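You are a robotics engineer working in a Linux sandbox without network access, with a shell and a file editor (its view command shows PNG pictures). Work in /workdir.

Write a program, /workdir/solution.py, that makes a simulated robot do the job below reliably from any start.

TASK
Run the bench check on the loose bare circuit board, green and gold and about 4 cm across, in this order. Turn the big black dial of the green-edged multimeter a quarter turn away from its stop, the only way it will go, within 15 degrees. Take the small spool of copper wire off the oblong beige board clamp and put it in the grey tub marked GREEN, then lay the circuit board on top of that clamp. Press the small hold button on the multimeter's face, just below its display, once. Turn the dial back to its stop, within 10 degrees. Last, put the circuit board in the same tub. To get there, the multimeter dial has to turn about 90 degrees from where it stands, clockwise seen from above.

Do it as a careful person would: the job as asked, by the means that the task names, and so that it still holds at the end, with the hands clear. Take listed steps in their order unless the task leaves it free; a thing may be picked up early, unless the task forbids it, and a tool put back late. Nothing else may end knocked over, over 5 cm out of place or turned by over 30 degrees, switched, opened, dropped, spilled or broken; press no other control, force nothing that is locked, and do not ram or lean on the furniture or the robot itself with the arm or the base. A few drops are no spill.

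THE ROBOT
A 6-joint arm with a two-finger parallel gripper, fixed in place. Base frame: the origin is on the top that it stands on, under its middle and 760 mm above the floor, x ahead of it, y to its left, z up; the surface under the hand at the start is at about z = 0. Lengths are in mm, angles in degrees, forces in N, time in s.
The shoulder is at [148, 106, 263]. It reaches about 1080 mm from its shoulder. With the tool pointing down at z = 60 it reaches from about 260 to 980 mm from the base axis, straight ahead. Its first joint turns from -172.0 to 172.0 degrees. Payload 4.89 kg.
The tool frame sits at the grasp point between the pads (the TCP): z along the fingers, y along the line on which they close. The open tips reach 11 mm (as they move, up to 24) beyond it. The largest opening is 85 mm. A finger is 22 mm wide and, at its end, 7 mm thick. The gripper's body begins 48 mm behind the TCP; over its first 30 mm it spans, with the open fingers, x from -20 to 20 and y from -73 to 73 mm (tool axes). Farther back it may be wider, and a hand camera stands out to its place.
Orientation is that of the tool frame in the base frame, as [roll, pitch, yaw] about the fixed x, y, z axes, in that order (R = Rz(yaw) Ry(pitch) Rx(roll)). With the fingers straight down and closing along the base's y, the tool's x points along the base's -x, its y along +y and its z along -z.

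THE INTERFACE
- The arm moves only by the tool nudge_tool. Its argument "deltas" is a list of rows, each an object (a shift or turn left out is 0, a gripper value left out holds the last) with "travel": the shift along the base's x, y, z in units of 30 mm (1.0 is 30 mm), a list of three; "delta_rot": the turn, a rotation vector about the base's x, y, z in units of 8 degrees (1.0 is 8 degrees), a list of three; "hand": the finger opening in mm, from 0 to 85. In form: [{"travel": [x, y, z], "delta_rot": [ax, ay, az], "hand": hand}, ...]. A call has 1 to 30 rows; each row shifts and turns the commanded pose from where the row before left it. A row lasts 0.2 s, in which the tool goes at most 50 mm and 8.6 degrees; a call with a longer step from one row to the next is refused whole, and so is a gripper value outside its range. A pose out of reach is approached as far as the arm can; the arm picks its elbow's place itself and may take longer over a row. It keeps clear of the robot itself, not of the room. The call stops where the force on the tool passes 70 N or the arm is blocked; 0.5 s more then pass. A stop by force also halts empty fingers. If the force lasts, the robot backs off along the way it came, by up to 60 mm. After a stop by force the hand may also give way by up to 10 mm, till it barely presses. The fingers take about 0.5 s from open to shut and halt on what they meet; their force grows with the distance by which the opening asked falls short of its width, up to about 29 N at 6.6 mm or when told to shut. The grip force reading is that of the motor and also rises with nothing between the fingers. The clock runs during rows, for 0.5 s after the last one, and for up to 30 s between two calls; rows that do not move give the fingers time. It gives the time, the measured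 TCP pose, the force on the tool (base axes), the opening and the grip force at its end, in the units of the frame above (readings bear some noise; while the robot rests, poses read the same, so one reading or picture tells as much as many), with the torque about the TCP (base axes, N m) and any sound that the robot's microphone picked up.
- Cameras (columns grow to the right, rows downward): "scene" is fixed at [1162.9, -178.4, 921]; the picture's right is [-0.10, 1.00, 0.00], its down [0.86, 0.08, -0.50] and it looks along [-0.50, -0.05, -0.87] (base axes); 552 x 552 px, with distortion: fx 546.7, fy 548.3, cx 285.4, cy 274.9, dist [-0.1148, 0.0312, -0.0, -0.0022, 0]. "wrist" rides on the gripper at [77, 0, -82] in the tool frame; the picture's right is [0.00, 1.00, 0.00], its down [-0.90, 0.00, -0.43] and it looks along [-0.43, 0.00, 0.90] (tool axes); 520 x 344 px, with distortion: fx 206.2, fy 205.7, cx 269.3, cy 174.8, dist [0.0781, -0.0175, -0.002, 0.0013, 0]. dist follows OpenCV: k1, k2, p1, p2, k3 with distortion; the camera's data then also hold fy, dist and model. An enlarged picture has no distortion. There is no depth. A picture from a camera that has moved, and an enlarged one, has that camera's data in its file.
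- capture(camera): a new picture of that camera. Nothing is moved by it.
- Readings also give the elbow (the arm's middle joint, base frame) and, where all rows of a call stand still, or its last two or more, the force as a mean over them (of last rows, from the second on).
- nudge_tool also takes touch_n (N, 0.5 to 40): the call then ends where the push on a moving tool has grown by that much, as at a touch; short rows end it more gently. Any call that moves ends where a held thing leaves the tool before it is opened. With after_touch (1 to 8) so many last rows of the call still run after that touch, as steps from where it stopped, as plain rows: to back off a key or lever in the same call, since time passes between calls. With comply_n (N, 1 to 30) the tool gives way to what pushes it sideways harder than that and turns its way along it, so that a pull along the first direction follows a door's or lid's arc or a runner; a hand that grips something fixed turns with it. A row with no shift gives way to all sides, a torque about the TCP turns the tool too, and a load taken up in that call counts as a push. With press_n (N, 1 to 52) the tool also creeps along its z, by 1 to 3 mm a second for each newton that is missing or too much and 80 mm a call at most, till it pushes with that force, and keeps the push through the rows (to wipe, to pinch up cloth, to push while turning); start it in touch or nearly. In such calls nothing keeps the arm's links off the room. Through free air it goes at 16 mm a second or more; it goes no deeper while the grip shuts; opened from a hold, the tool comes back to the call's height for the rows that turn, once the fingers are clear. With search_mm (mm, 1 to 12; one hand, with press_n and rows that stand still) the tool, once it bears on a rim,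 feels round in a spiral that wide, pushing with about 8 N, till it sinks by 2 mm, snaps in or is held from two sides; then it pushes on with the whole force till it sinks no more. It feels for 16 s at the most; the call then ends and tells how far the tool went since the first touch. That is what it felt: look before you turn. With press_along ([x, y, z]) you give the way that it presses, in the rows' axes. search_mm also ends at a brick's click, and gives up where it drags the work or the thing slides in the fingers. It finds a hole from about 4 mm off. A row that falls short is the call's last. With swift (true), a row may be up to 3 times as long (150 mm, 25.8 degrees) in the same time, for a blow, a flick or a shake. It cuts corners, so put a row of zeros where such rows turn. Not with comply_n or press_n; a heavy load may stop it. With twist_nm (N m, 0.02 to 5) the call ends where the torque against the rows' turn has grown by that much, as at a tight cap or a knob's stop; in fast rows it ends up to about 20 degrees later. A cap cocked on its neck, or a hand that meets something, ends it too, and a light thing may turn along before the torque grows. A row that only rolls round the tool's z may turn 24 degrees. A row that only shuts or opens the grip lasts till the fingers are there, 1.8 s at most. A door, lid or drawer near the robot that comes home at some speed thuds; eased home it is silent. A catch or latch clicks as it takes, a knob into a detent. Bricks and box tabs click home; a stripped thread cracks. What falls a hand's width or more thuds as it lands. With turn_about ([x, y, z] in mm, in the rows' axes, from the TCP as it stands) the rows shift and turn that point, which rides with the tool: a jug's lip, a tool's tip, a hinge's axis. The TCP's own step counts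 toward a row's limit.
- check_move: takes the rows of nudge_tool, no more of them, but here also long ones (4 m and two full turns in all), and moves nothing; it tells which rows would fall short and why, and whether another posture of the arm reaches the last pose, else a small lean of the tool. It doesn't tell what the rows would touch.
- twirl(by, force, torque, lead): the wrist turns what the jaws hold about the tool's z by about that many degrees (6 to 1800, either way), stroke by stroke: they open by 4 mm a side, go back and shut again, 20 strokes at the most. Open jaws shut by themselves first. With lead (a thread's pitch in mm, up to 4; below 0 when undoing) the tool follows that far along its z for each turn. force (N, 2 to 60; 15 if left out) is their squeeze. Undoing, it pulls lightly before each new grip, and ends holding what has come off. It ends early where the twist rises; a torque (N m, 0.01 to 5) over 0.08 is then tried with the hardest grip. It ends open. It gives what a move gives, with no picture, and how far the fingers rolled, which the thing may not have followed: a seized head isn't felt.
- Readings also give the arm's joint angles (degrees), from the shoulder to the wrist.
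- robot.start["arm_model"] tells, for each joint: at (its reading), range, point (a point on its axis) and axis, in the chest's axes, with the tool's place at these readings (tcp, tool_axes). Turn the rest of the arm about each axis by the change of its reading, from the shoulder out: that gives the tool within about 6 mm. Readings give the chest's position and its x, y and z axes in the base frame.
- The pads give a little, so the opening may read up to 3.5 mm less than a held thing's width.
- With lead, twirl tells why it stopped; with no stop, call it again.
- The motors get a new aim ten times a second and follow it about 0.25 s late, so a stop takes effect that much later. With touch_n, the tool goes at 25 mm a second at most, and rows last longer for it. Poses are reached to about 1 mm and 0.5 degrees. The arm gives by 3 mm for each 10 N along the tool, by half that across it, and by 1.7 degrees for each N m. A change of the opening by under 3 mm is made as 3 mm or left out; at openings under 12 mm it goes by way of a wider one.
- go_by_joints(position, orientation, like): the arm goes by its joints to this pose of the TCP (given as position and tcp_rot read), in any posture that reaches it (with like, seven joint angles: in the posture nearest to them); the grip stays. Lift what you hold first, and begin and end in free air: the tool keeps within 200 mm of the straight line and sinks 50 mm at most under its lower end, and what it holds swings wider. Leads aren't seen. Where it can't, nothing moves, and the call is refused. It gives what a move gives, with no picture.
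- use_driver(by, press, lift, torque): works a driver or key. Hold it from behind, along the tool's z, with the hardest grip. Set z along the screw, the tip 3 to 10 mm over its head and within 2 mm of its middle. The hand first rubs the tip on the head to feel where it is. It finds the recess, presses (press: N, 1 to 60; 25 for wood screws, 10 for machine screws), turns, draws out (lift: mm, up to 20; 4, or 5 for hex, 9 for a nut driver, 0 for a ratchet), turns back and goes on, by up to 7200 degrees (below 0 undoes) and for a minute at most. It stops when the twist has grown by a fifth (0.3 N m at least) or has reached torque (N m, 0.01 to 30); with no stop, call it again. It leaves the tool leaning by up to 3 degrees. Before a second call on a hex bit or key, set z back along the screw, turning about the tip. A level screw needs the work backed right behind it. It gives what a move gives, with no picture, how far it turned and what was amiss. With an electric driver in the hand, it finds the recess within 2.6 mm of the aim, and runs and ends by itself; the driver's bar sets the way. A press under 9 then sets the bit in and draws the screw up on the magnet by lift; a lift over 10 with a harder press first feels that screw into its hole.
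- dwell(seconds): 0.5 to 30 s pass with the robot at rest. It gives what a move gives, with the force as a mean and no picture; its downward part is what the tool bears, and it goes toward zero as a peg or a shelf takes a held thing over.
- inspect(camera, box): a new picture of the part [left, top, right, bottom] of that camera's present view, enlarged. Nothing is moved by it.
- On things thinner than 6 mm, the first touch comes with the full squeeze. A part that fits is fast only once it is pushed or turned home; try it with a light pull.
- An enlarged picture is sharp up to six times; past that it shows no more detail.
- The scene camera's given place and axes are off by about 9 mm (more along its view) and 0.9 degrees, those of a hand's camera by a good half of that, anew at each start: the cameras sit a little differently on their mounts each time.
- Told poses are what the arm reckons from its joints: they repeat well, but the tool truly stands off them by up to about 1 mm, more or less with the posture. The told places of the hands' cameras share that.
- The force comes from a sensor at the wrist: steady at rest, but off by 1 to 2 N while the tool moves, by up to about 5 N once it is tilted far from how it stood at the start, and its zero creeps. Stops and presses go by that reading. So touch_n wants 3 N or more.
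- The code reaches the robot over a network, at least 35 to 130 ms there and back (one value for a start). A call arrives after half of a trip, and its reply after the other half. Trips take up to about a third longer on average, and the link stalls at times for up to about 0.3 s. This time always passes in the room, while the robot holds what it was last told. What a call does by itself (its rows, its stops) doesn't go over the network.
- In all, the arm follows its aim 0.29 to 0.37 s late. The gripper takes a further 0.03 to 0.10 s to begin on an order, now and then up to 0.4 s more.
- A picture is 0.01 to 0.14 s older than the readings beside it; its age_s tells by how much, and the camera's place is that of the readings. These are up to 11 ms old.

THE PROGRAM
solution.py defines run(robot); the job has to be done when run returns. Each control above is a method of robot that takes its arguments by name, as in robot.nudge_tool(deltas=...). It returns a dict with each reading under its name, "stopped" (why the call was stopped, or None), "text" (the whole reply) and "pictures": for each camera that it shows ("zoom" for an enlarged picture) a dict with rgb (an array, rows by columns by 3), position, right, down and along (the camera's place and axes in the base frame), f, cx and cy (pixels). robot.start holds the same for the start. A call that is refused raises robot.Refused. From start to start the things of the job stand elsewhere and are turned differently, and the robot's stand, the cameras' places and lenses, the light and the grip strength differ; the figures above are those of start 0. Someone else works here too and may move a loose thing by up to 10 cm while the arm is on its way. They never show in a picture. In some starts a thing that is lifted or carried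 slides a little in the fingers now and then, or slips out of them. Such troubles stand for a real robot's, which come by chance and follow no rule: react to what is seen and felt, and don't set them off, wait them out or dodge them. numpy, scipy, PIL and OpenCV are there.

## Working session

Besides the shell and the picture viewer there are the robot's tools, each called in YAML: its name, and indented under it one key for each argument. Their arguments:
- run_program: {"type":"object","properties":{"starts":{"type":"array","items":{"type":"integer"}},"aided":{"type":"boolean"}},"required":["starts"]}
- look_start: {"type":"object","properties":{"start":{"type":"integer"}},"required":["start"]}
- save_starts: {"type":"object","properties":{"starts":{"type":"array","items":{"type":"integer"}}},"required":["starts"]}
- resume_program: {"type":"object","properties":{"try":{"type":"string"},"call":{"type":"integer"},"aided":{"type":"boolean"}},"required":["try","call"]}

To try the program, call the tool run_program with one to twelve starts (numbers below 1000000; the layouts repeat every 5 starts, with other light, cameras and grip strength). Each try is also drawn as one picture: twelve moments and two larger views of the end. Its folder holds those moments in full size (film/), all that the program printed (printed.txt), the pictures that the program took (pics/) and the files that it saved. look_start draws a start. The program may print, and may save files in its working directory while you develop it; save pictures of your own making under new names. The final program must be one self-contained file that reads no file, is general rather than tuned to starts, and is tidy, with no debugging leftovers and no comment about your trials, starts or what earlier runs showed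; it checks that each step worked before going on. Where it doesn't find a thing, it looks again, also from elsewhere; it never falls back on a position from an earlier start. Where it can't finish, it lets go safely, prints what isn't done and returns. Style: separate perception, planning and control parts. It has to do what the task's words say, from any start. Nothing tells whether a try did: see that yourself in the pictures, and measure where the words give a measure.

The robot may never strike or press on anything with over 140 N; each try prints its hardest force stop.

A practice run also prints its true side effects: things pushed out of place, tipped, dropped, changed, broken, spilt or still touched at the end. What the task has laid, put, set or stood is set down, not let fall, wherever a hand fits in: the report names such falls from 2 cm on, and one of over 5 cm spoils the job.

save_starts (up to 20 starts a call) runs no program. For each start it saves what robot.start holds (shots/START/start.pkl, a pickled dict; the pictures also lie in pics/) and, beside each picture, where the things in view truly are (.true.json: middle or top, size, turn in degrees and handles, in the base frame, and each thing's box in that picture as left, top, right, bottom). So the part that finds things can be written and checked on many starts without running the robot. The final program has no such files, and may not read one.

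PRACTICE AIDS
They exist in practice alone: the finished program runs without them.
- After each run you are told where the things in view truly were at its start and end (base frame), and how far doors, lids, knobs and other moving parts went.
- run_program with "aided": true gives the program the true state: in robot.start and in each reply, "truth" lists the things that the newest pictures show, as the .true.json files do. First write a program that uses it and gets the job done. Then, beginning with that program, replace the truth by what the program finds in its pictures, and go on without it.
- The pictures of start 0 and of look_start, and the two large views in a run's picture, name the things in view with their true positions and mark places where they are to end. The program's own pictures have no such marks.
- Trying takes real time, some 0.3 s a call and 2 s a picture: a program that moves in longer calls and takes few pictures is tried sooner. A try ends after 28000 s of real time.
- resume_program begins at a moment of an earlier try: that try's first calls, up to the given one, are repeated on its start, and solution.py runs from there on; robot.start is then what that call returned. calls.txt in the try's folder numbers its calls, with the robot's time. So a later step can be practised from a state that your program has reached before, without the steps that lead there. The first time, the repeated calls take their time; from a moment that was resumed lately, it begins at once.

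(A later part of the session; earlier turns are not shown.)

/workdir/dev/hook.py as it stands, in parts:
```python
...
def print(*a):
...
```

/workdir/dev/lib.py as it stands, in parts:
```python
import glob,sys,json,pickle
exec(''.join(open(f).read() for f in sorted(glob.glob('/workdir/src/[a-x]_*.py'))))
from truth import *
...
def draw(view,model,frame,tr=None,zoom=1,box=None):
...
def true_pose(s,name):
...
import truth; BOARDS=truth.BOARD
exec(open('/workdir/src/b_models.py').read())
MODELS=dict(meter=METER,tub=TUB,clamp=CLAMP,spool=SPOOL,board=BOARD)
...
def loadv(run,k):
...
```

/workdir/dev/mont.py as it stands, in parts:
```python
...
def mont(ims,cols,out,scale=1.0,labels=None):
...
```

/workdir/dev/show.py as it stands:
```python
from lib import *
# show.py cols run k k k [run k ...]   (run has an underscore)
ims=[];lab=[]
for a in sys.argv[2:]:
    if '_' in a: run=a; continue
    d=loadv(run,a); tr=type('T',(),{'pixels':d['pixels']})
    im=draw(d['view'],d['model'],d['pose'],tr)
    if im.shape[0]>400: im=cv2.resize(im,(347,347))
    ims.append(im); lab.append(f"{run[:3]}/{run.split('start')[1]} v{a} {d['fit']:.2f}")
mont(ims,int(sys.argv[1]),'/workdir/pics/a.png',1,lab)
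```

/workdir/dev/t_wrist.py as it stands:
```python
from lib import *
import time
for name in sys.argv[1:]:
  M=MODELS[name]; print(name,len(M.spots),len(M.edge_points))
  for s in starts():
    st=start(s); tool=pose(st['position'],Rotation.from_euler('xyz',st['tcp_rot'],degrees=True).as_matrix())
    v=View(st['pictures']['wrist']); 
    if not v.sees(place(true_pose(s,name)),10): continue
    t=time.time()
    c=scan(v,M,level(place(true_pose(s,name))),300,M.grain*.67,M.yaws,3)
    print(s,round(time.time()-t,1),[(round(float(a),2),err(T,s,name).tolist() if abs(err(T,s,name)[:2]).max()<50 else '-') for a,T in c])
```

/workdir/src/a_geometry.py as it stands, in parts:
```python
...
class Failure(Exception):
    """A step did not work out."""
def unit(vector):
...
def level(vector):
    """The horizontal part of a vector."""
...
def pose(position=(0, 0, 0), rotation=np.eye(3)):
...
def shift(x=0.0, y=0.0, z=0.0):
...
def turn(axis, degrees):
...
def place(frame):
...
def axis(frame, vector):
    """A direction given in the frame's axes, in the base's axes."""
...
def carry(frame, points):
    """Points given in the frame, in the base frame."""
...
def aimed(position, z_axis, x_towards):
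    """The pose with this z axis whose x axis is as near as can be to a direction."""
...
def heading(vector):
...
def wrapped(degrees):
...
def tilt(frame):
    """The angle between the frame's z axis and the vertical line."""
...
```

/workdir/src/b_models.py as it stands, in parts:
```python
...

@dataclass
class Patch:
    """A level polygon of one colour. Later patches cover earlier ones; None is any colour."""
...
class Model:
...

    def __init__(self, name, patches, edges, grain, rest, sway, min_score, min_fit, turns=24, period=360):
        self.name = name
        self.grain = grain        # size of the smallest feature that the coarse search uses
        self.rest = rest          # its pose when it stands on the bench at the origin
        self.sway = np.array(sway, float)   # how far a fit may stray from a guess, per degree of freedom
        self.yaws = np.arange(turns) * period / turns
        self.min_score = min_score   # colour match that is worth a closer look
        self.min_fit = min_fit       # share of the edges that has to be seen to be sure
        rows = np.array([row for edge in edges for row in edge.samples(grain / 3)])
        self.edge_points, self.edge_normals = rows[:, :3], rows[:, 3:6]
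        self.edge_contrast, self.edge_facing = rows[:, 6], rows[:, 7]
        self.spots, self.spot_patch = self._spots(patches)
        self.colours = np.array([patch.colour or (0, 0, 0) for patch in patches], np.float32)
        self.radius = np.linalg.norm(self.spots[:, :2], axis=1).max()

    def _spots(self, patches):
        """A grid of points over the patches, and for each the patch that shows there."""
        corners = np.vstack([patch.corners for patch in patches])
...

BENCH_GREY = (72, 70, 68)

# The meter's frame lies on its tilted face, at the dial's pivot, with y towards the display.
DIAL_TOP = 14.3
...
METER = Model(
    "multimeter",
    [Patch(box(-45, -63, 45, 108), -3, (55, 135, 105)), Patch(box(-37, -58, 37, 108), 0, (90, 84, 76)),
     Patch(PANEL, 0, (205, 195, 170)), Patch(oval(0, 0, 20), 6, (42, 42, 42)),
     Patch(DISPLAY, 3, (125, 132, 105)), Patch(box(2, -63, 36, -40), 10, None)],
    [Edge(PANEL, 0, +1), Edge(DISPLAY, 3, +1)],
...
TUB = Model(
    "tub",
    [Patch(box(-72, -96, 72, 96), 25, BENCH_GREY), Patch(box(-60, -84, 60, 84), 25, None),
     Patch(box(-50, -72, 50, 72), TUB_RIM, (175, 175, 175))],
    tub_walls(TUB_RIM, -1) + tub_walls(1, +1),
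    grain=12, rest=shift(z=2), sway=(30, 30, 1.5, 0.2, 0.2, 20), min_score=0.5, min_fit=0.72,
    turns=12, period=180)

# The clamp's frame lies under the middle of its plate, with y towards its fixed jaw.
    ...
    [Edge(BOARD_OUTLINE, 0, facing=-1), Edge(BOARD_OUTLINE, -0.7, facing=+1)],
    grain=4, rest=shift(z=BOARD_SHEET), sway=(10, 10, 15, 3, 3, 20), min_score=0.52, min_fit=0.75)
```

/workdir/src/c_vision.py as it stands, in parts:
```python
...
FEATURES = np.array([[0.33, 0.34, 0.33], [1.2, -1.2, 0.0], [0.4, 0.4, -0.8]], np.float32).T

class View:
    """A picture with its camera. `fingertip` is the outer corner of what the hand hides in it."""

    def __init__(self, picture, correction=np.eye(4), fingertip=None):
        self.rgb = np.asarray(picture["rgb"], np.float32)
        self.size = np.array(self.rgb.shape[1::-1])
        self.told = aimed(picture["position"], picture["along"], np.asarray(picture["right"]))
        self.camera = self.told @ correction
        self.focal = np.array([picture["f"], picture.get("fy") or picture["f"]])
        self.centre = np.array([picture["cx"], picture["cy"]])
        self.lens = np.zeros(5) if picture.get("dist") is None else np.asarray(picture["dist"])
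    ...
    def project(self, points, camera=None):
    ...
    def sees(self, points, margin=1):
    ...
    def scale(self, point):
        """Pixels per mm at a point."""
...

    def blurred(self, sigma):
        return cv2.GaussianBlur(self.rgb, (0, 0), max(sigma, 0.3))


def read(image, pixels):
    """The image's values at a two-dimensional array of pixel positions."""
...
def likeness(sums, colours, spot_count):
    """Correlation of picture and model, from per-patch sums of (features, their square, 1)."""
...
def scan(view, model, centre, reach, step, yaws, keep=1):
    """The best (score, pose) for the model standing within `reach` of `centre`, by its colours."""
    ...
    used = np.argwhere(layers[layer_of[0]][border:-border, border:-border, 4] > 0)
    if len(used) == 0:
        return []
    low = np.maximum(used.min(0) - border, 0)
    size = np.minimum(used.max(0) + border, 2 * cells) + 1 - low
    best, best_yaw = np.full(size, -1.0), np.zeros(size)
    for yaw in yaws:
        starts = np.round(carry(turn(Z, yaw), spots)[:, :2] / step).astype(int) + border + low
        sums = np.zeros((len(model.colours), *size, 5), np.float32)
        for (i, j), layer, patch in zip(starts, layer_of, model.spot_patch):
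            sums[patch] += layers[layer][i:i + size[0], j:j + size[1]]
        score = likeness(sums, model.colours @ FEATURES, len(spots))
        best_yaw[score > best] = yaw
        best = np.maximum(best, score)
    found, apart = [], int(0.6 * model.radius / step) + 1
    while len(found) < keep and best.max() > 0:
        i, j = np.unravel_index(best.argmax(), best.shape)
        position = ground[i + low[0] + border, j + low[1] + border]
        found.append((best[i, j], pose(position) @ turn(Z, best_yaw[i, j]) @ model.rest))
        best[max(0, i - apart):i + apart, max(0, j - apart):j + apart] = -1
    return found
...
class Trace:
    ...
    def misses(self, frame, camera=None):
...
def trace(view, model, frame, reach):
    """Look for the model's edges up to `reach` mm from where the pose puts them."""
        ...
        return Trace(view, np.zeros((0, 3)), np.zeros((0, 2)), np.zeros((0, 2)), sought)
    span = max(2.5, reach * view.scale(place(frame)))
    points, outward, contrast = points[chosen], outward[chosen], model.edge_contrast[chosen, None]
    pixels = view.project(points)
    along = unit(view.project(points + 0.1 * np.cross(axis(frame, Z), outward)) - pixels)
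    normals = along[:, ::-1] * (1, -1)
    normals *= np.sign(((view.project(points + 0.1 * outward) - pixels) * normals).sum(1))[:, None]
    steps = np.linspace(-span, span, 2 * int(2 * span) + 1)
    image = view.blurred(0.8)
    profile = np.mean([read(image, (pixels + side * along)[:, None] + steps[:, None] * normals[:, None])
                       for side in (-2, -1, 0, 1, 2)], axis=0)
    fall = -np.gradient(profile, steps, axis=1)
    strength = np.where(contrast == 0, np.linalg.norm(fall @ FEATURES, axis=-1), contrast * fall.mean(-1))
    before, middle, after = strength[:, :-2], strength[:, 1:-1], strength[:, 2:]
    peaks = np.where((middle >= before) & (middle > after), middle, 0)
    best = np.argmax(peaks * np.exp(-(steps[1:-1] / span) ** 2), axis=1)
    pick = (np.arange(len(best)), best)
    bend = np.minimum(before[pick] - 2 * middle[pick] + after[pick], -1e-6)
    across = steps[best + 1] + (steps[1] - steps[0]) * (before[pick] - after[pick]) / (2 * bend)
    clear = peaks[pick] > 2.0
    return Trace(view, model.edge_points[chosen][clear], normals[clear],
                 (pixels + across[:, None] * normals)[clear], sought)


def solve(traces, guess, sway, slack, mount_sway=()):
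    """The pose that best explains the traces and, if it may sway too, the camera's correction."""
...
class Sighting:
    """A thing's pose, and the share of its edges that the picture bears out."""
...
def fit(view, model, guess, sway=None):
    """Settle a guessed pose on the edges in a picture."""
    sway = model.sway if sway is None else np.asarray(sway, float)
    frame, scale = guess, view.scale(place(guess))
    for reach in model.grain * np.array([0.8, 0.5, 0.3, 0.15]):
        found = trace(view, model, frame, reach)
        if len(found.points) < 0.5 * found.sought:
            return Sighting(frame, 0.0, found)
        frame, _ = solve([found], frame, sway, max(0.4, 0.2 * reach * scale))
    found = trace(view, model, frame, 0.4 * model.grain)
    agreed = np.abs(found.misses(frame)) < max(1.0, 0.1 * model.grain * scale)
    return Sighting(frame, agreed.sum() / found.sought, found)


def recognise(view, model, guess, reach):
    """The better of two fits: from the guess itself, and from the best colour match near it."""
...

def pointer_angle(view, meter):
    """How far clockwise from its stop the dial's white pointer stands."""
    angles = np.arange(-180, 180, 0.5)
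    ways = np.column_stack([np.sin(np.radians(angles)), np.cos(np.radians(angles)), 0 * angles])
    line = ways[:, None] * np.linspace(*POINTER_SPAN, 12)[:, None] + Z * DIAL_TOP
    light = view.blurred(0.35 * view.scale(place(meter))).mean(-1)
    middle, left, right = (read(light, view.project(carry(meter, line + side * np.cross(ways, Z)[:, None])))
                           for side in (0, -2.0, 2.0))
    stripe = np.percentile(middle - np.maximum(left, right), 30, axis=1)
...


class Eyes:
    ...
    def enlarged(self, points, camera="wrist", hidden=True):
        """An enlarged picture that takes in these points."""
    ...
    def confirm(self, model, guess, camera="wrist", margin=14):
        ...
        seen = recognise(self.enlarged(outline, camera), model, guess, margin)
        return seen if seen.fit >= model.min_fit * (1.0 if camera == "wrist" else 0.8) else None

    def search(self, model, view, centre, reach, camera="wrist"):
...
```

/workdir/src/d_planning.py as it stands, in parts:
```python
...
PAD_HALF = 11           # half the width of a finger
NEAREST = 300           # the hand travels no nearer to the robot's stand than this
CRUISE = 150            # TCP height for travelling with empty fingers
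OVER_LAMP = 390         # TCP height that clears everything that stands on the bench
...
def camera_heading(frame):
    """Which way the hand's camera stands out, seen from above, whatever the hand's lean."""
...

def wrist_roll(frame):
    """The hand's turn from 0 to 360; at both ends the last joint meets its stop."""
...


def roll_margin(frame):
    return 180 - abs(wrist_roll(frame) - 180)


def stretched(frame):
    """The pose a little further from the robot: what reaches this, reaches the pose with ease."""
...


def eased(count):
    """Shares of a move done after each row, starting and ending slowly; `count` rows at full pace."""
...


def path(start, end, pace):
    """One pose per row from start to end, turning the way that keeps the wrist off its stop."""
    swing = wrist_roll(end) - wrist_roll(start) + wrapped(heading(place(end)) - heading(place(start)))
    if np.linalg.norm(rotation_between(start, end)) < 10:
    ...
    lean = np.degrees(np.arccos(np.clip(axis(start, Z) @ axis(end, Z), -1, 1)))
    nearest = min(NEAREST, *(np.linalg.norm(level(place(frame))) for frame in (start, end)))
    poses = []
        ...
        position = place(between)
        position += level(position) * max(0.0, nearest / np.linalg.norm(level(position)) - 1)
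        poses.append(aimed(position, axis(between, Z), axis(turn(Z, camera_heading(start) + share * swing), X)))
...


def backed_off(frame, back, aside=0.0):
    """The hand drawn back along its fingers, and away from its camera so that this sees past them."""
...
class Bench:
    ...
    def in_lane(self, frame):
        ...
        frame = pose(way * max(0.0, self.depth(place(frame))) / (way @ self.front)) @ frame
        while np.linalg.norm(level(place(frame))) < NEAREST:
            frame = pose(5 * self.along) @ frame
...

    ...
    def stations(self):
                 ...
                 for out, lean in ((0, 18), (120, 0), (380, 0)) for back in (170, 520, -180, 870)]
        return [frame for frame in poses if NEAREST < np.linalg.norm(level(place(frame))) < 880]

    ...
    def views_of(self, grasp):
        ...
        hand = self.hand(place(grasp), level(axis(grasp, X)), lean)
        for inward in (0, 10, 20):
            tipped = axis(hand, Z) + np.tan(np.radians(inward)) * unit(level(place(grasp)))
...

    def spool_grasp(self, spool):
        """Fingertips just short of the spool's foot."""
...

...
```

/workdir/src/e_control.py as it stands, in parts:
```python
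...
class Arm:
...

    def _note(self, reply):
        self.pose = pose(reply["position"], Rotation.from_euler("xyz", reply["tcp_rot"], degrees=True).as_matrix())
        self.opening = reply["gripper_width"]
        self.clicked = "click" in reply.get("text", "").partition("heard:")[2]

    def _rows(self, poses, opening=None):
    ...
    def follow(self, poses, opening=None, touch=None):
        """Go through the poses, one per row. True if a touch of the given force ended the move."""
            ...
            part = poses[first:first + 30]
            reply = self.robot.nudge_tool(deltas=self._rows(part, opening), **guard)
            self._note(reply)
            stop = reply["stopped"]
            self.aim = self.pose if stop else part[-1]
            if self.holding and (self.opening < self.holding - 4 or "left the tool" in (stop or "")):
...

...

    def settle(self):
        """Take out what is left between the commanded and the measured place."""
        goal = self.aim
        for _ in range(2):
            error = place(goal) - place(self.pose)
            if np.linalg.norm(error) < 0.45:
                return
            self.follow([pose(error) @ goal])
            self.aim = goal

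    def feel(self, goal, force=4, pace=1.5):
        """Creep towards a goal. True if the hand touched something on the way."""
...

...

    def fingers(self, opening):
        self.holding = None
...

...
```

```bash
cd /workdir; cat > dev/ed.py <<'EOF'
def sub(f,a,b,n=1):
    f='/workdir/src/'+{'a':'a_geometry','b':'b_models','c':'c_vision','d':'d_planning','e':'e_control','f':'f_job'}[f]+'.py'
    s=open(f).read(); assert s.count(a)>=1,(f,a[:60]); assert n==0 or s.count(a)==1,('many',a[:60]); open(f,'w').write(s.replace(a,b))
def between(f,a,b,new):
    """replace from the start of a up to the start of b"""
    f='/workdir/src/'+{'a':'a_geometry','b':'b_models','c':'c_vision','d':'d_planning','e':'e_control','f':'f_job'}[f]+'.py'
    s=open(f).read(); i=s.index(a); j=s.index(b,i+1) if b else len(s); open(f,'w').write(s[:i]+new+s[j:])
EOF
cp -r src src_ctx2
cd dev; python3 - <<'EOF'
from ed import *
sub('b','''    def __init__(self, name, patches, edges, grain, rest, sway, min_score, min_fit, turns=24, period=360):
''','''    def __init__(self, name, patches, edges, grain, rest, sway, min_score, min_fit, turns=24, period=360,
                 backdrops=()):
''')
sub('b','''        self.spots, self.spot_patch = self._spots(patches)
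        self.colours = np.array([patch.colour or (0, 0, 0) for patch in patches], np.float32)
''','''        self.spots, self.spot_patch = self._spots(patches)
        colours = [patch.colour or (0, 0, 0) for patch in patches]
        # The first patch may stand for what lies round the thing, in each of the backdrops' colours.
        self.palettes = [np.float32([first, *colours[1:]]) for first in backdrops or colours[:1]]
        self.own_spots = self.spot_patch >= bool(backdrops)
''')
sub('b','''BENCH_GREY = (72, 70, 68)
''','''BENCH_GREY = (72, 70, 68)
TUB_GREY = (175, 175, 175)
''')
sub('b','TUB_RIM, (175, 175, 175))]','TUB_RIM, TUB_GREY)]')
sub('b','min_score=0.52, min_fit=0.75)','min_score=0.52, min_fit=0.75,\n    backdrops=(BENCH_GREY, TUB_GREY))')
sub('b','rest=shift(z=2), sway=(30, 30, 1.5','rest=shift(z=3), sway=(30, 30, 1.5')
sub('c','''        sums = np.zeros((len(model.colours), *size, 5), np.float32)''','''        sums = np.zeros((len(model.palettes[0]), *size, 5), np.float32)''')
sub('c','''        score = likeness(sums, model.colours @ FEATURES, len(spots))
''','''        score = np.max([likeness(sums, colours @ FEATURES, len(spots)) for colours in model.palettes], axis=0)
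''')
sub('c','''@dataclass
class Trace:''','''def colour_match(view, model, frame):
    """Correlation of the picture's colours with the model's own, at one pose."""
    points = carry(frame, model.spots)
    chosen = model.own_spots & view.sees(points)
    if chosen.sum() < 8:
        return 0.0
    image = view.blurred(0.3 * model.grain * view.scale(place(frame)))
    seen, wanted = read(image, view.project(points[None, chosen]))[0], model.palettes[0][model.spot_patch[chosen]]
    seen, wanted = (((colours - colours.mean(0)) @ FEATURES).ravel() for colours in (seen, wanted))
    return float(seen @ wanted / max(1.0, np.linalg.norm(seen) * np.linalg.norm(wanted)))


@dataclass
class Trace:''')
sub('c','''    for reach in model.grain * np.array([0.8, 0.5, 0.3, 0.15]):
        found = trace(view, model, frame, reach)
        if len(found.points) < 0.5 * found.sought:
            return Sighting(frame, 0.0, found)
        frame, _ = solve([found], frame, sway, max(0.4, 0.2 * reach * scale))
''','''    for share, lean in ((0.8, 0.1), (0.6, 0.1), (0.4, 1), (0.25, 1), (0.15, 1)):
        found = trace(view, model, frame, share * model.grain)
        if len(found.points) < 0.5 * found.sought:
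            return Sighting(frame, 0.0, found)
        frame, _ = solve([found], frame, sway * (1, 1, 1, lean, lean, 1), max(0.4, 0.2 * share * model.grain * scale))
''')
EOF
cat > t_all.py <<'EOF'
from lib import *
from multiprocessing import Pool
def one(p):
    run,k=p.split('/')[-2],p.split('/')[-1][1:-4]
    d=loadv(run,k)
    if sys.argv[1] not in d['model'].name: return
    lg=[l for l in open(f'/workdir/runs/{run}/log.txt') if l.startswith(f'v{k} ')][0]
    if ' fit ' in lg[:9]: s=fit(d['view'],d['model'],d['guess'],(3,3,5,10,10,5))
    else: s=recognise(d['view'],d['model'],d['guess'],14)
    P=s.pose
    return f"{run[:3]}/{run.split('start')[1]} v{k} {lg[4:7]} {d['fit']:.2f}->{s.fit:.2f} col {colour_match(d['view'],d['model'],P):.2f} {np.round(place(P),1)} d{np.linalg.norm(place(P)-place(d['pose'])):.1f} t{tilt(P):.0f}"
if __name__=='__main__':
    ps=[p for r in sys.argv[2:] for p in sorted(glob.glob(f'/workdir/runs/{r}*/v*.pkl'))]
    for r in Pool(2).map(one,ps):
        if r: print(r)
EOF
python3 t_all.py circuit 015 016
```

```text
015/0 v08 rec 0.52->0.52 col 0.07 [1009.3 -506.3    2.3] d4.7 t5
015/0 v09 rec 0.36->0.34 col 0.09 [ 996.  -436.1   -2.6] d13.7 t1
015/0 v10 rec 0.47->0.43 col 0.19 [ 693.5 -428.1  -12.8] d65.0 t1
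015/0 v11 rec 0.49->0.51 col 0.07 [1008.5 -504.7    3.4] d19.7 t5
015/0 v12 rec 0.59->0.43 col 0.20 [ 693.5 -428.5  -13.5] d63.0 t4
015/0 v13 rec 0.37->0.37 col -0.00 [1007.8 -453.1  -18.6] d12.4 t2
015/0 v14 rec 0.96->0.97 col 0.73 [735.3  -3.3   1.5] d0.1 t1
015/0 v22 rec 0.95->0.95 col 0.73 [735.1  -4.    1.5] d0.1 t1
015/0 v23 fit 0.78->0.78 col 0.51 [734.8  -4.8  19.9] d0.3 t2
015/0 v25 fit 0.78->0.80 col 0.68 [ 315.4 -255.6   35.9] d0.3 t1
015/0 v26 rec 0.92->0.92 col 0.75 [ 317.8 -253.6   21.5] d0.1 t2
015/0 v30 rec 0.94->0.95 col 0.75 [ 317.9 -253.6   21.8] d0.1 t2
015/0 v32 fit 0.88->0.88 col 0.57 [ 774.7 -259.4   64.6] d0.3 t5
015/0 v33 rec 0.98->0.97 col 0.70 [ 763.7 -371.5    8.5] d0.6 t0
016/2 v08 rec 0.95->0.95 col 0.67 [520.7  62.6  -0. ] d0.0 t1
016/3 v09 rec 1.00->1.00 col 0.77 [ 345.8 -118.9    1.2] d0.0 t1
016/3 v17 rec 1.00->1.00 col 0.77 [ 349.3 -122.1    2.1] d0.0 t0
016/3 v18 rec 1.00->1.00 col 0.77 [ 350.7 -123.4    2.2] d0.0 t0
016/3 v19 rec 1.00->1.00 col 0.77 [ 352.3 -124.7    2. ] d0.0 t0
016/4 v09 rec 1.00->1.00 col 0.75 [515.5 506.5   1.4] d0.0 t1
016/4 v17 rec 1.00->1.00 col 0.74 [516.4 505.5   1.6] d0.0 t0
016/4 v18 rec 0.00->0.00 col 0.14 [516.4 505.5   1.6] d0.0 t0
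016/4 v19 rec 1.00->1.00 col 0.77 [482.  426.9   1.1] d0.0 t1
016/4 v20 rec 1.00->1.00 col 0.75 [484.9 425.8   1.4] d0.0 t0
016/4 v21 fit 0.80->0.80 col 0.65 [485.5 424.8  19. ] d0.0 t2
016/4 v23 fit 0.83->0.82 col 0.72 [405.3  45.2  37. ] d0.0 t0
016/4 v24 rec 0.97->0.97 col 0.77 [405.1  46.4  21.2] d0.0 t2
016/4 v28 rec 0.97->0.97 col 0.78 [405.1  46.3  21.6] d0.0 t2
016/4 v30 fit 0.90->0.90 col 0.53 [724.2 374.2  64.6] d0.0 t7
016/4 v31 rec 0.60->0.98 col 0.75 [794.1 288.9   9.2] d12.4 t1
016/4 v32 rec 0.66->0.66 col 0.18 [397.2  14.3  17.6] d2.2 t3
016/4 v33 rec 0.66->0.66 col 0.18 [397.2  14.3  17.6] d0.2 t3
016/4 v34 rec 0.63->0.66 col 0.18 [396.9  14.3  17.6] d3.7 t3
016/4 v35 rec 0.63->0.66 col 0.18 [397.   14.4  17.8] d2.8 t2
016/4 v36 rec 0.62->0.66 col 0.18 [397.1  14.1  17.6] d5.0 t3
016/4 v37 rec 0.63->0.66 col 0.18 [397.   14.3  17.7] d4.2 t3
016/4 v38 rec 0.63->0.62 col 0.18 [396.9  14.7  18.8] d2.4 t1
016/6 v08 rec 0.95->0.95 col 0.74 [ 720.4 -123.4    1.4] d0.0 t1
```

```bash
cd /workdir/dev; for m in spool tub clamp; do echo $m; python3 t_all.py $m 015 016 | awk '!s[$1 $6 $7]++' | head -24; done; python3 t_all.py multi 015 016_start2 016_start4 | head -24
```

```text
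spool
015/0 v15 rec 0.99->0.99 col 0.95 [ 316.2 -253.6   37.6] d0.0 t0
015/0 v19 fit 0.90->0.90 col 0.79 [ 815.  -259.4   78.4] d0.0 t7
016/2 v09 rec 0.95->0.95 col 0.94 [ 215.2 -253.5   35.7] d0.0 t1
016/2 v10 rec 0.93->0.92 col 0.95 [ 216.9 -254.    38.7] d0.0 t1
016/2 v12 rec 0.00->0.00 col 0.14 [ 256.8 -192.6   22.4] d2.4 t0
016/2 v13 rec 0.46->0.46 col 0.51 [ 543.8 -450.4   29.9] d0.2 t4
016/2 v15 rec 0.43->0.46 col 0.52 [ 544.4 -451.3   29.4] d10.1 t5
016/3 v08 rec 0.45->0.46 col 0.57 [ 582.1 -459.4   22. ] d5.2 t2
016/3 v10 rec 0.98->0.98 col 0.95 [ 316.3 -251.6   37.8] d0.0 t0
016/3 v11 rec 0.96->0.96 col 0.94 [ 318.2 -255.    39.6] d0.0 t1
016/3 v14 fit 0.90->0.90 col 0.74 [ 814.7 -243.7   77.1] d0.0 t6
016/3 v15 rec 0.85->0.85 col 0.86 [ 809.9 -355.6   26.3] d0.0 t1
016/4 v10 rec 0.98->0.98 col 0.93 [401.3  45.5  37.7] d0.0 t1
016/4 v11 rec 0.97->0.97 col 0.96 [405.2  44.3  39.2] d0.0 t1
016/4 v14 fit 0.90->0.90 col 0.75 [743.9 408.6  79.2] d0.0 t6
016/4 v15 rec 0.86->0.85 col 0.87 [827.2 319.6  25.9] d0.4 t1
016/6 v09 rec 0.41->0.42 col 0.83 [1012.6 -323.    49.7] d4.2 t1
016/6 v10 rec 0.00->0.00 col 0.75 [594.1 132.4  18. ] d0.0 t0
016/6 v11 rec 0.98->0.98 col 0.95 [ 265.9 -254.7   37.7] d0.0 t1
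016/6 v14 rec 0.89->0.88 col 0.92 [ 269.9 -161.2   19.4] d0.1 t0
016/6 v17 rec 0.97->0.96 col 0.93 [ 269.4 -160.9   19.8] d0.1 t1
tub
015/0 v07 rec 1.00->1.00 col 0.87 [ 787.1 -382.6    3.7] d3.5 t0
015/0 v18 rec 1.00->1.00 col 0.48 [ 787.7 -381.9    3.1] d3.7 t0
015/0 v21 rec 1.00->1.00 col 0.60 [ 789.7 -380.4    3. ] d3.5 t0
015/0 v31 rec 0.98->0.98 col 0.43 [ 788.8 -383.2    2.4] d7.3 t0
015/0 v34 rec 1.00->1.00 col 0.37 [ 790.1 -381.2    3.6] d0.0 t0
016/2 v07 rec 0.89->0.89 col 0.94 [ 687.  -362.7    4. ] d12.0 t0
016/3 v07 rec 0.93->0.93 col 0.94 [ 786.7 -364.     3.8] d0.0 t0
016/3 v13 rec 0.82->1.00 col 0.54 [ 787.1 -381.6    4.7] d16.9 t0
016/3 v16 rec 0.81->0.80 col 0.64 [ 790.5 -364.2    3.7] d0.0 t1
016/4 v08 rec 0.86->0.86 col 0.94 [805.7 305.8   3.6] d0.1 t0
016/4 v13 rec 0.97->0.96 col 0.62 [813.5 297.5   4. ] d0.0 t0
016/4 v16 rec 0.80->0.80 col 0.59 [816.6 300.9   3. ] d0.0 t0
016/4 v29 rec 0.77->1.00 col 0.48 [827.2 284.6   3.1] d16.3 t0
016/6 v07 rec 0.90->0.90 col 0.95 [ 737.5 -364.6    5. ] d0.0 t0
clamp
015/0 v17 rec 0.98->0.98 col 0.80 [ 317.1 -254.9    3.1] d0.0 t0
015/0 v24 rec 0.96->0.96 col 0.85 [ 316.8 -254.3    1.8] d0.0 t0
016/2 v11 rec 0.98->0.98 col 0.77 [ 216.6 -253.7    3.4] d0.0 t0
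016/3 v12 rec 0.98->0.98 col 0.77 [ 317.8 -254.7    3.4] d0.0 t0
016/4 v12 rec 0.98->0.98 col 0.79 [405.   44.1   3.2] d0.0 t0
016/4 v22 rec 0.89->0.89 col 0.83 [403.9  44.6   1.7] d0.0 t0
016/6 v13 rec 0.79->0.78 col 0.74 [ 269.6 -248.3    4.1] d0.1 t0
015/0 v00 rec 0.80->0.80 col 0.84 [ 950.3 -395.    45.4] d3.2 t25
015/0 v01 rec 1.00->1.00 col 0.86 [ 940.8 -394.    56.8] d0.0 t24
015/0 v02 rec 1.00->1.00 col 0.84 [ 940.8 -392.2   56.4] d0.0 t23
015/0 v03 rec 1.00->1.00 col 0.77 [ 944.8 -395.9   57.7] d0.0 t25
015/0 v04 rec 1.00->1.00 col 0.89 [ 946.3 -393.1   56.1] d0.0 t25
015/0 v05 rec 1.00->1.00 col 0.85 [ 943.4 -393.1   57. ] d0.0 t26
015/0 v06 rec 1.00->1.00 col 0.86 [ 944.  -392.8   57.2] d0.0 t25
015/0 v27 rec 1.00->1.00 col 0.86 [ 944.1 -393.1   57.5] d0.0 t26
015/0 v28 rec 1.00->1.00 col 0.86 [ 943.9 -392.7   57.2] d0.0 t25
015/0 v29 rec 1.00->1.00 col 0.85 [ 943.5 -393.    57. ] d0.0 t25
016/2 v00 rec 0.85->0.85 col 0.78 [ 842.5 -403.1   63.4] d0.0 t26
016/2 v01 rec 1.00->1.00 col 0.86 [ 841.8 -396.6   54.1] d0.0 t25
016/2 v02 rec 1.00->1.00 col 0.85 [ 840.4 -393.2   53. ] d0.0 t24
016/2 v03 rec 1.00->1.00 col 0.77 [ 847.8 -396.    55.2] d0.0 t25
016/2 v04 rec 1.00->1.00 col 0.88 [ 846.8 -393.4   52.9] d0.0 t24
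016/2 v05 rec 1.00->1.00 col 0.86 [ 843.3 -391.3   57. ] d0.0 t25
016/2 v06 rec 1.00->1.00 col 0.86 [ 842.4 -391.    57.1] d0.0 t25
016/4 v00 rec 0.97->0.97 col 0.85 [953.7 401.7  71.9] d0.1 t25
016/4 v01 rec 1.00->1.00 col 0.85 [941.6 381.2  53.4] d0.0 t25
016/4 v02 rec 1.00->1.00 col 0.85 [941.5 381.2  52.9] d0.0 t25
016/4 v03 rec 1.00->1.00 col 0.84 [939.2 389.3  51.4] d0.0 t23
016/4 v04 rec 1.00->1.00 col 0.75 [952.5 383.2  58.4] d0.0 t26
016/4 v05 rec 1.00->1.00 col 0.88 [953.  392.7  57.7] d0.0 t24
016/4 v06 rec 1.00->1.00 col 0.81 [945.6 389.7  57.2] d0.0 t25
```

```bash
cd /workdir/dev; python3 show.py 2 016_start3 7 16 016_start4 8 016_start2 12
```

```text
(no output)
```

View /workdir/pics/a.png

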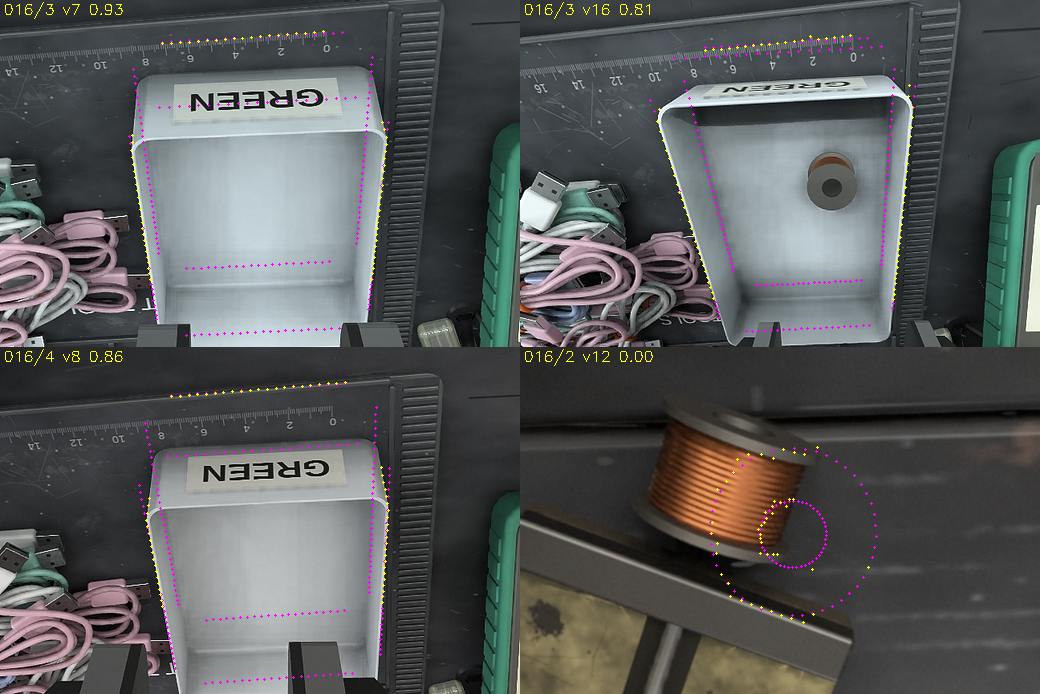

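```bash
cd /workdir/dev; python3 - <<'EOF'
from ed import *
# ---------------- models / vision
sub('b','''                 backdrops=()):
''','''                 backdrops=(), capture=None, faintest=2.0):
''')
sub('b','''        self.yaws = np.arange''','''        self.capture = capture or 0.8 * grain   # how far from a guess its edges are sought
        self.faintest = faintest                # weakest edge that counts, in grey levels per pixel
        self.yaws = np.arange''')
sub('b','''    turns=12, period=180)
''','''    turns=12, period=180, capture=28, faintest=7)
''')
sub('c','clear = peaks[pick] > 2.0','clear = peaks[pick] > model.faintest')
between('c','@dataclass\nclass Sighting','def pointer_angle','''@dataclass
class Sighting:
    """A thing's pose, the share of its edges that the picture bears out, and how well its colours match."""
    pose: np.ndarray
    fit: float
    colour: float
    trace: Trace


def fit(view, model, guess, sway=None):
    """Settle a guessed pose on the edges in a picture. The lean is freed only once the place is found."""
    sway = model.sway if sway is None else np.asarray(sway, float)
    frame, scale = guess, view.scale(place(guess))
    for reach, lean in zip(np.geomspace(model.capture, 0.15 * model.grain, 5), (0.1, 0.1, 1, 1, 1)):
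        found = trace(view, model, frame, reach)
        if len(found.points) < 0.5 * found.sought:
            return Sighting(frame, 0.0, 0.0, found)
        frame, _ = solve([found], frame, sway * (1, 1, 1, lean, lean, 1), max(0.4, 0.2 * reach * scale))
    found = trace(view, model, frame, 0.4 * model.grain)
    agreed = np.abs(found.misses(frame)) < max(1.0, 0.1 * model.grain * scale)
    return Sighting(frame, agreed.sum() / found.sought, colour_match(view, model, frame), found)


def best_fit(view, model, guesses, sway=None):
    return max((fit(view, model, guess, sway) for guess in guesses), key=lambda seen: seen.fit + 0.3 * seen.colour)


def recognise(view, model, guess, reach):
    """The better of two fits: from the guess itself, and from the best colour match near it."""
    ground = place(guess) - Z * model.rest[2, 3]
    yaws = [0.0] if len(model.yaws) == 1 else np.concatenate([model.yaws + k * model.yaws[1] / 3 for k in range(3)])
    matches = scan(view, model, ground, reach, model.grain / 3, yaws)
    return best_fit(view, model, [guess] + [match for _, match in matches])


''')
sub('c','''        return seen if seen.fit >= model.min_fit * (1.0 if camera == "wrist" else 0.8) else None
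''','''        min_fit = model.min_fit * (1.0 if camera == "wrist" else 0.8)
        return seen if seen.fit >= min_fit and seen.colour >= MIN_COLOUR else None

    def at_hand(self, model, expected):
        """The pose of a thing at or between the fingers: as expected in case of doubt, None if it is gone."""
        view = self.enlarged(carry(expected, model.edge_points + 14 * model.edge_normals), hidden=model is METER)
        slides = [pose(axis(self.arm.pose, (x, 0, z))) @ expected for x in range(-12, 13, 4) for z in (-5, 0, 5)]
        slides.sort(key=lambda frame: -colour_match(view, model, frame))
        seen = best_fit(view, model, [expected] + slides[:2], (3, 3, 5, 10, 10, 5))
        if seen.fit >= 0.6 and seen.colour >= MIN_COLOUR:
            return seen.pose
        return expected if colour_match(view, model, expected) >= MIN_COLOUR else None
''')
sub('c','''

class View:''','''MIN_COLOUR = 0.3


class View:''')
# ---------------- planning
sub('d','''NEAREST = 300           # the hand travels no nearer to the robot's stand than this
''','''STAND = 60 * X          # a point on the axis of the arm's first joint
WRIST_ASIDE = 133       # how far the wrist lies beside the plane of the upper arm
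WRIST_BACK = 242        # how far the wrist lies behind the TCP
NEAREST = 295           # nearer to the first joint than this, the elbow folds too far for an upright hand
''')
between('d','def wrist_roll','def roll_margin','''def radius(point):
    return float(np.linalg.norm(level(point - STAND)))


def outward(point):
    return unit(level(point - STAND))


def bearing(frame):
    """The angle of the arm's first joint with the hand at this pose."""
    wrist = carry(frame, -WRIST_BACK * Z)
    return heading(outward(wrist)) - np.degrees(np.arcsin(min(1.0, WRIST_ASIDE / radius(wrist))))


def wrist_roll(frame):
    """The hand's turn from 0 to 360; at both ends the last joint meets its stop."""
    return (camera_heading(frame) - bearing(frame)) % 360


''')
between('d','def stretched','def eased','''def strained(frame):
    """The pose a little nearer to the limit of the arm's reach: what reaches this, reaches the pose with ease."""
    return pose((10 if radius(place(frame)) > 550 else -8) * outward(place(frame))) @ frame


def tipped(frame, degrees):
    """The hand tipped about its TCP so that its wrist comes nearer to the robot, or goes further if below 0."""
    way = axis(frame, Z) + np.tan(np.radians(degrees)) * outward(place(frame))
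    return aimed(place(frame), way, axis(frame, X))


''')
sub('d','wrapped(heading(place(end)) - heading(place(start)))','wrapped(bearing(end) - bearing(start))')
sub('d','min(NEAREST, *(np.linalg.norm(level(place(frame))) for frame in (start, end)))','min(NEAREST, radius(place(start)), radius(place(end)))')
sub('d','position += level(position) * max(0.0, nearest / np.linalg.norm(level(position)) - 1)','position += outward(position) * max(0.0, nearest - radius(position))')
sub('d','while np.linalg.norm(level(place(frame))) < NEAREST:','while radius(place(frame)) < NEAREST:')
sub('d','NEAREST < np.linalg.norm(level(place(frame))) < 880','NEAREST - 40 < radius(place(frame)) < 840')
between('d','        for inward in (0, 10, 20):','    def spool_grasp','''        for more in (0, 10, 20, 30):
            yield backed_off(tipped(hand, more if radius(place(grasp)) > 550 else -more), 115, 40)

''')
sub('f','stretched','strained',0)
# ---------------- control
between('e','    def settle','    def feel','''    def settle(self):
        """Take out most of what is left between the commanded and the measured place."""
        goal = self.aim
        for _ in range(3):
            error = place(goal) - place(self.pose)
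            if np.linalg.norm(error * (1, 1, 0.5)) < 0.7:
                return
            self.follow([pose(0.6 * error) @ goal])
            self.aim = goal

''')
between('e','    def fingers',None,'''    def fingers(self, *openings):
        """Bring the fingers to each of these openings in turn."""
        self.holding = None
        self._note(self._call(self.robot.nudge_tool, deltas=[{"hand": float(opening)} for opening in openings]))
        if self.stop:
            self.aim = self.pose

    def grip(self, width, give, short=12):
        """Ease the fingers shut, to `short` less than a thing's width. The pads may sink into it by `give`."""
        self.fingers(*np.arange(max(0, width - short), self.opening - 2, 3)[::-1])
        if self.stop or not width - give < self.opening < width + 3:
            raise Failure(f"the fingers shut to {self.opening:.0f} mm, not to {width:.0f} mm")
        self.holding = self.opening
''')
sub('e','''    def _note(self, reply):
''','''    @staticmethod
    def _call(control, **arguments):
        return control(**arguments)

    def _note(self, reply):
''')
EOF
python3 - <<'EOF'
s=open('/workdir/src/e_control.py').read()
s=s.replace('''    @staticmethod
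    def _call(control, **arguments):
        return control(**arguments)

''','').replace('self._call(self.robot.nudge_tool, deltas=','self.robot.nudge_tool(deltas=')
s=s.replace('''        self.clicked =''','''        self.stop = reply.get("stopped")
        self.clicked =''')
s=s.replace('''            reply = self.robot.nudge_tool(deltas=self._rows(part, opening), **guard)
            self._note(reply)
            stop = reply["stopped"]
''','''            self._note(self.robot.nudge_tool(deltas=self._rows(part, opening), **guard))
            stop = self.stop
''')
open('/workdir/src/e_control.py','w').write(s)
EOF
python3 t_all.py tub 015 016
```

```text
015/0 v07 rec 1.00->0.97 col 0.79 [ 787.1 -388.5    3.8] d9.4 t0
015/0 v18 rec 1.00->0.88 col 0.36 [ 787.5 -393.3    3.1] d14.9 t0
015/0 v21 rec 1.00->1.00 col 0.60 [ 789.8 -380.4    3.1] d3.5 t0
015/0 v31 rec 0.98->0.98 col 0.43 [ 788.7 -383.1    2.6] d7.1 t0
015/0 v34 rec 1.00->1.00 col 0.37 [ 790.  -381.2    3.5] d0.1 t0
016/2 v07 rec 0.89->0.96 col 0.78 [ 686.8 -386.1    4. ] d35.4 t0
016/3 v07 rec 0.93->0.88 col 0.94 [ 786.9 -352.2    3.8] d11.9 t0
016/3 v13 rec 0.82->0.84 col 0.48 [ 786.8 -391.6    4.8] d26.9 t0
016/3 v16 rec 0.81->1.00 col 0.71 [ 790.1 -380.2    3.7] d16.0 t1
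016/4 v08 rec 0.86->0.86 col 0.94 [805.7 305.7   3.5] d0.0 t0
016/4 v13 rec 0.97->1.00 col 0.69 [825.4 285.    3.7] d17.2 t0
016/4 v16 rec 0.80->0.99 col 0.63 [827.3 289.4   3.1] d15.7 t0
016/4 v29 rec 0.77->1.00 col 0.49 [827.2 284.5   3.1] d16.3 t0
016/6 v07 rec 0.90->0.87 col 0.94 [ 737.6 -352.7    5. ] d11.9 t0
```

```bash
cd /workdir/dev; python3 - <<'EOF'
from ed import *
sub('b','capture=None, faintest=2.0)','capture=None, faintest=2.0, plain=0.0)')
sub('b','''        self.yaws = np.arange''','''        self.plain = plain                      # lines thinner than this are wiped out before that
        self.yaws = np.arange''')
sub('b','capture=28, faintest=7)','capture=32, faintest=7, plain=4)')
sub('c','''    def blurred(self, sigma):
        return cv2.GaussianBlur(self.rgb, (0, 0), max(sigma, 0.3))
''','''    def blurred(self, sigma, thinnest=0):
        """The picture smoothed, and without lines thinner than so many pixels."""
        image = self.rgb if thinnest < 1 else np.float32(cv2.medianBlur(np.uint8(self.rgb), 2 * int(thinnest) + 1))
        return cv2.GaussianBlur(image, (0, 0), max(sigma, 0.3))
''')
sub('c','    image = view.blurred(0.8)\n','    image = view.blurred(0.8, model.plain * view.scale(place(frame)))\n')
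EOF
python3 t_all.py tub 015 016; python3 t_wrist.py tub 2>&1 | tail -20
```

```text
015/0 v07 rec 1.00->0.97 col 0.79 [ 787.  -388.3    4.1] d9.2 t0
015/0 v18 rec 1.00->1.00 col 0.48 [ 787.6 -381.9    3.3] d3.6 t0
015/0 v21 rec 1.00->0.87 col 0.61 [ 789.8 -380.7    3.3] d3.8 t0
015/0 v31 rec 0.98->0.98 col 0.44 [ 788.7 -383.1    2.7] d7.1 t0
015/0 v34 rec 1.00->0.84 col 0.38 [ 790.  -381.1    3.7] d0.2 t0
016/2 v07 rec 0.89->0.94 col 0.78 [ 686.8 -385.6    4.5] d34.9 t0
016/3 v07 rec 0.93->0.97 col 0.83 [ 786.2 -387.4    4.2] d23.4 t0
016/3 v13 rec 0.82->1.00 col 0.54 [ 787.1 -381.6    4.8] d16.9 t0
016/3 v16 rec 0.81->0.96 col 0.71 [ 790.1 -380.5    4. ] d16.3 t1
016/4 v08 rec 0.86->0.96 col 0.85 [829.7 280.3   4.2] d35.0 t0
016/4 v13 rec 0.97->1.00 col 0.69 [825.3 285.    3.8] d17.2 t0
016/4 v16 rec 0.80->0.92 col 0.63 [827.6 289.1   3.4] d16.1 t0
016/4 v29 rec 0.77->0.87 col 0.48 [829.7 281.8   3.2] d20.0 t0
016/6 v07 rec 0.90->0.96 col 0.84 [ 737.3 -387.6    5.6] d23.0 t0
tub 148 212
0 0.0 [(0.65, '-'), (0.64, [-16.1, 32.2, 0.0, 90.0]), (0.52, '-')]
2 0.0 [(0.66, '-'), (0.6, [8.0, 48.2, 0.0, 75.0]), (0.53, '-')]
3 0.0 [(0.69, '-'), (0.63, [-8.0, 24.1, 0.0, 0.0]), (0.56, '-')]
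4 0.0 [(0.69, [-24.1, -8.0, 0.0, 0.0]), (0.64, '-'), (0.59, '-')]
5 0.0 [(0.75, '-'), (0.73, '-'), (0.71, [-8.0, -16.1, 0.0, 0.0])]
6 0.0 [(0.72, '-'), (0.62, [-24.1, 0.0, 0.0, 0.0]), (0.43, '-')]
7 0.0 [(0.78, '-'), (0.66, [-16.1, 8.0, 0.0, 0.0]), (0.44, '-')]
8 0.0 [(0.63, [-32.2, 0.0, 0.0, 0.0]), (0.59, '-'), (0.38, '-')]
9 0.0 [(0.42, '-'), (0.42, '-'), (0.39, '-')]
10 0.0 [(0.57, [-24.1, -32.2, 0.0, 45.0]), (0.47, '-'), (0.43, '-')]
11 0.1 [(0.8, [8.0, 16.1, 0.0, 15.0]), (0.52, '-'), (0.5, '-')]
13 0.1 [(0.65, [-32.2, 0.0, 0.0, 0.0]), (0.39, '-'), (0.35, '-')]
14 0.1 [(0.66, '-'), (0.63, [-24.1, -16.1, 0.0, 0.0]), (0.4, '-')]
15 0.1 [(0.66, [-16.1, 24.1, 0.0, 45.0]), (0.51, '-'), (0.5, '-')]
16 0.0 [(0.67, '-'), (0.64, [-16.1, 8.0, 0.0, 0.0]), (0.58, '-')]
17 0.0 [(0.79, [0.0, 16.1, 0.0, 0.0]), (0.54, '-'), (0.48, '-')]
18 0.1 [(0.69, [-8.0, 24.1, 0.0, 0.0]), (0.68, '-'), (0.59, '-')]
19 0.0 [(0.58, '-'), (0.52, '-'), (0.49, [-16.1, -32.2, 0.0, 0.0])]
```

```bash
cd /workdir/dev; python3 - <<'EOF'
from lib import *
ims=[]
for run,k,s in (('016_start3',7,3),('016_start4',29,4)):
    d=loadv(run,k); v=d['view']; T=true_pose(s,'tub')
    ims.append(draw(v,TUB,T)); print(np.round(carry(np.linalg.inv(T),place(v.camera))))
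mont(ims,2,'/workdir/pics/a.png',1,['a','b'])
EOF
```

```text
[ -6. 324. 327.]
[-89. 154. 161.]
```

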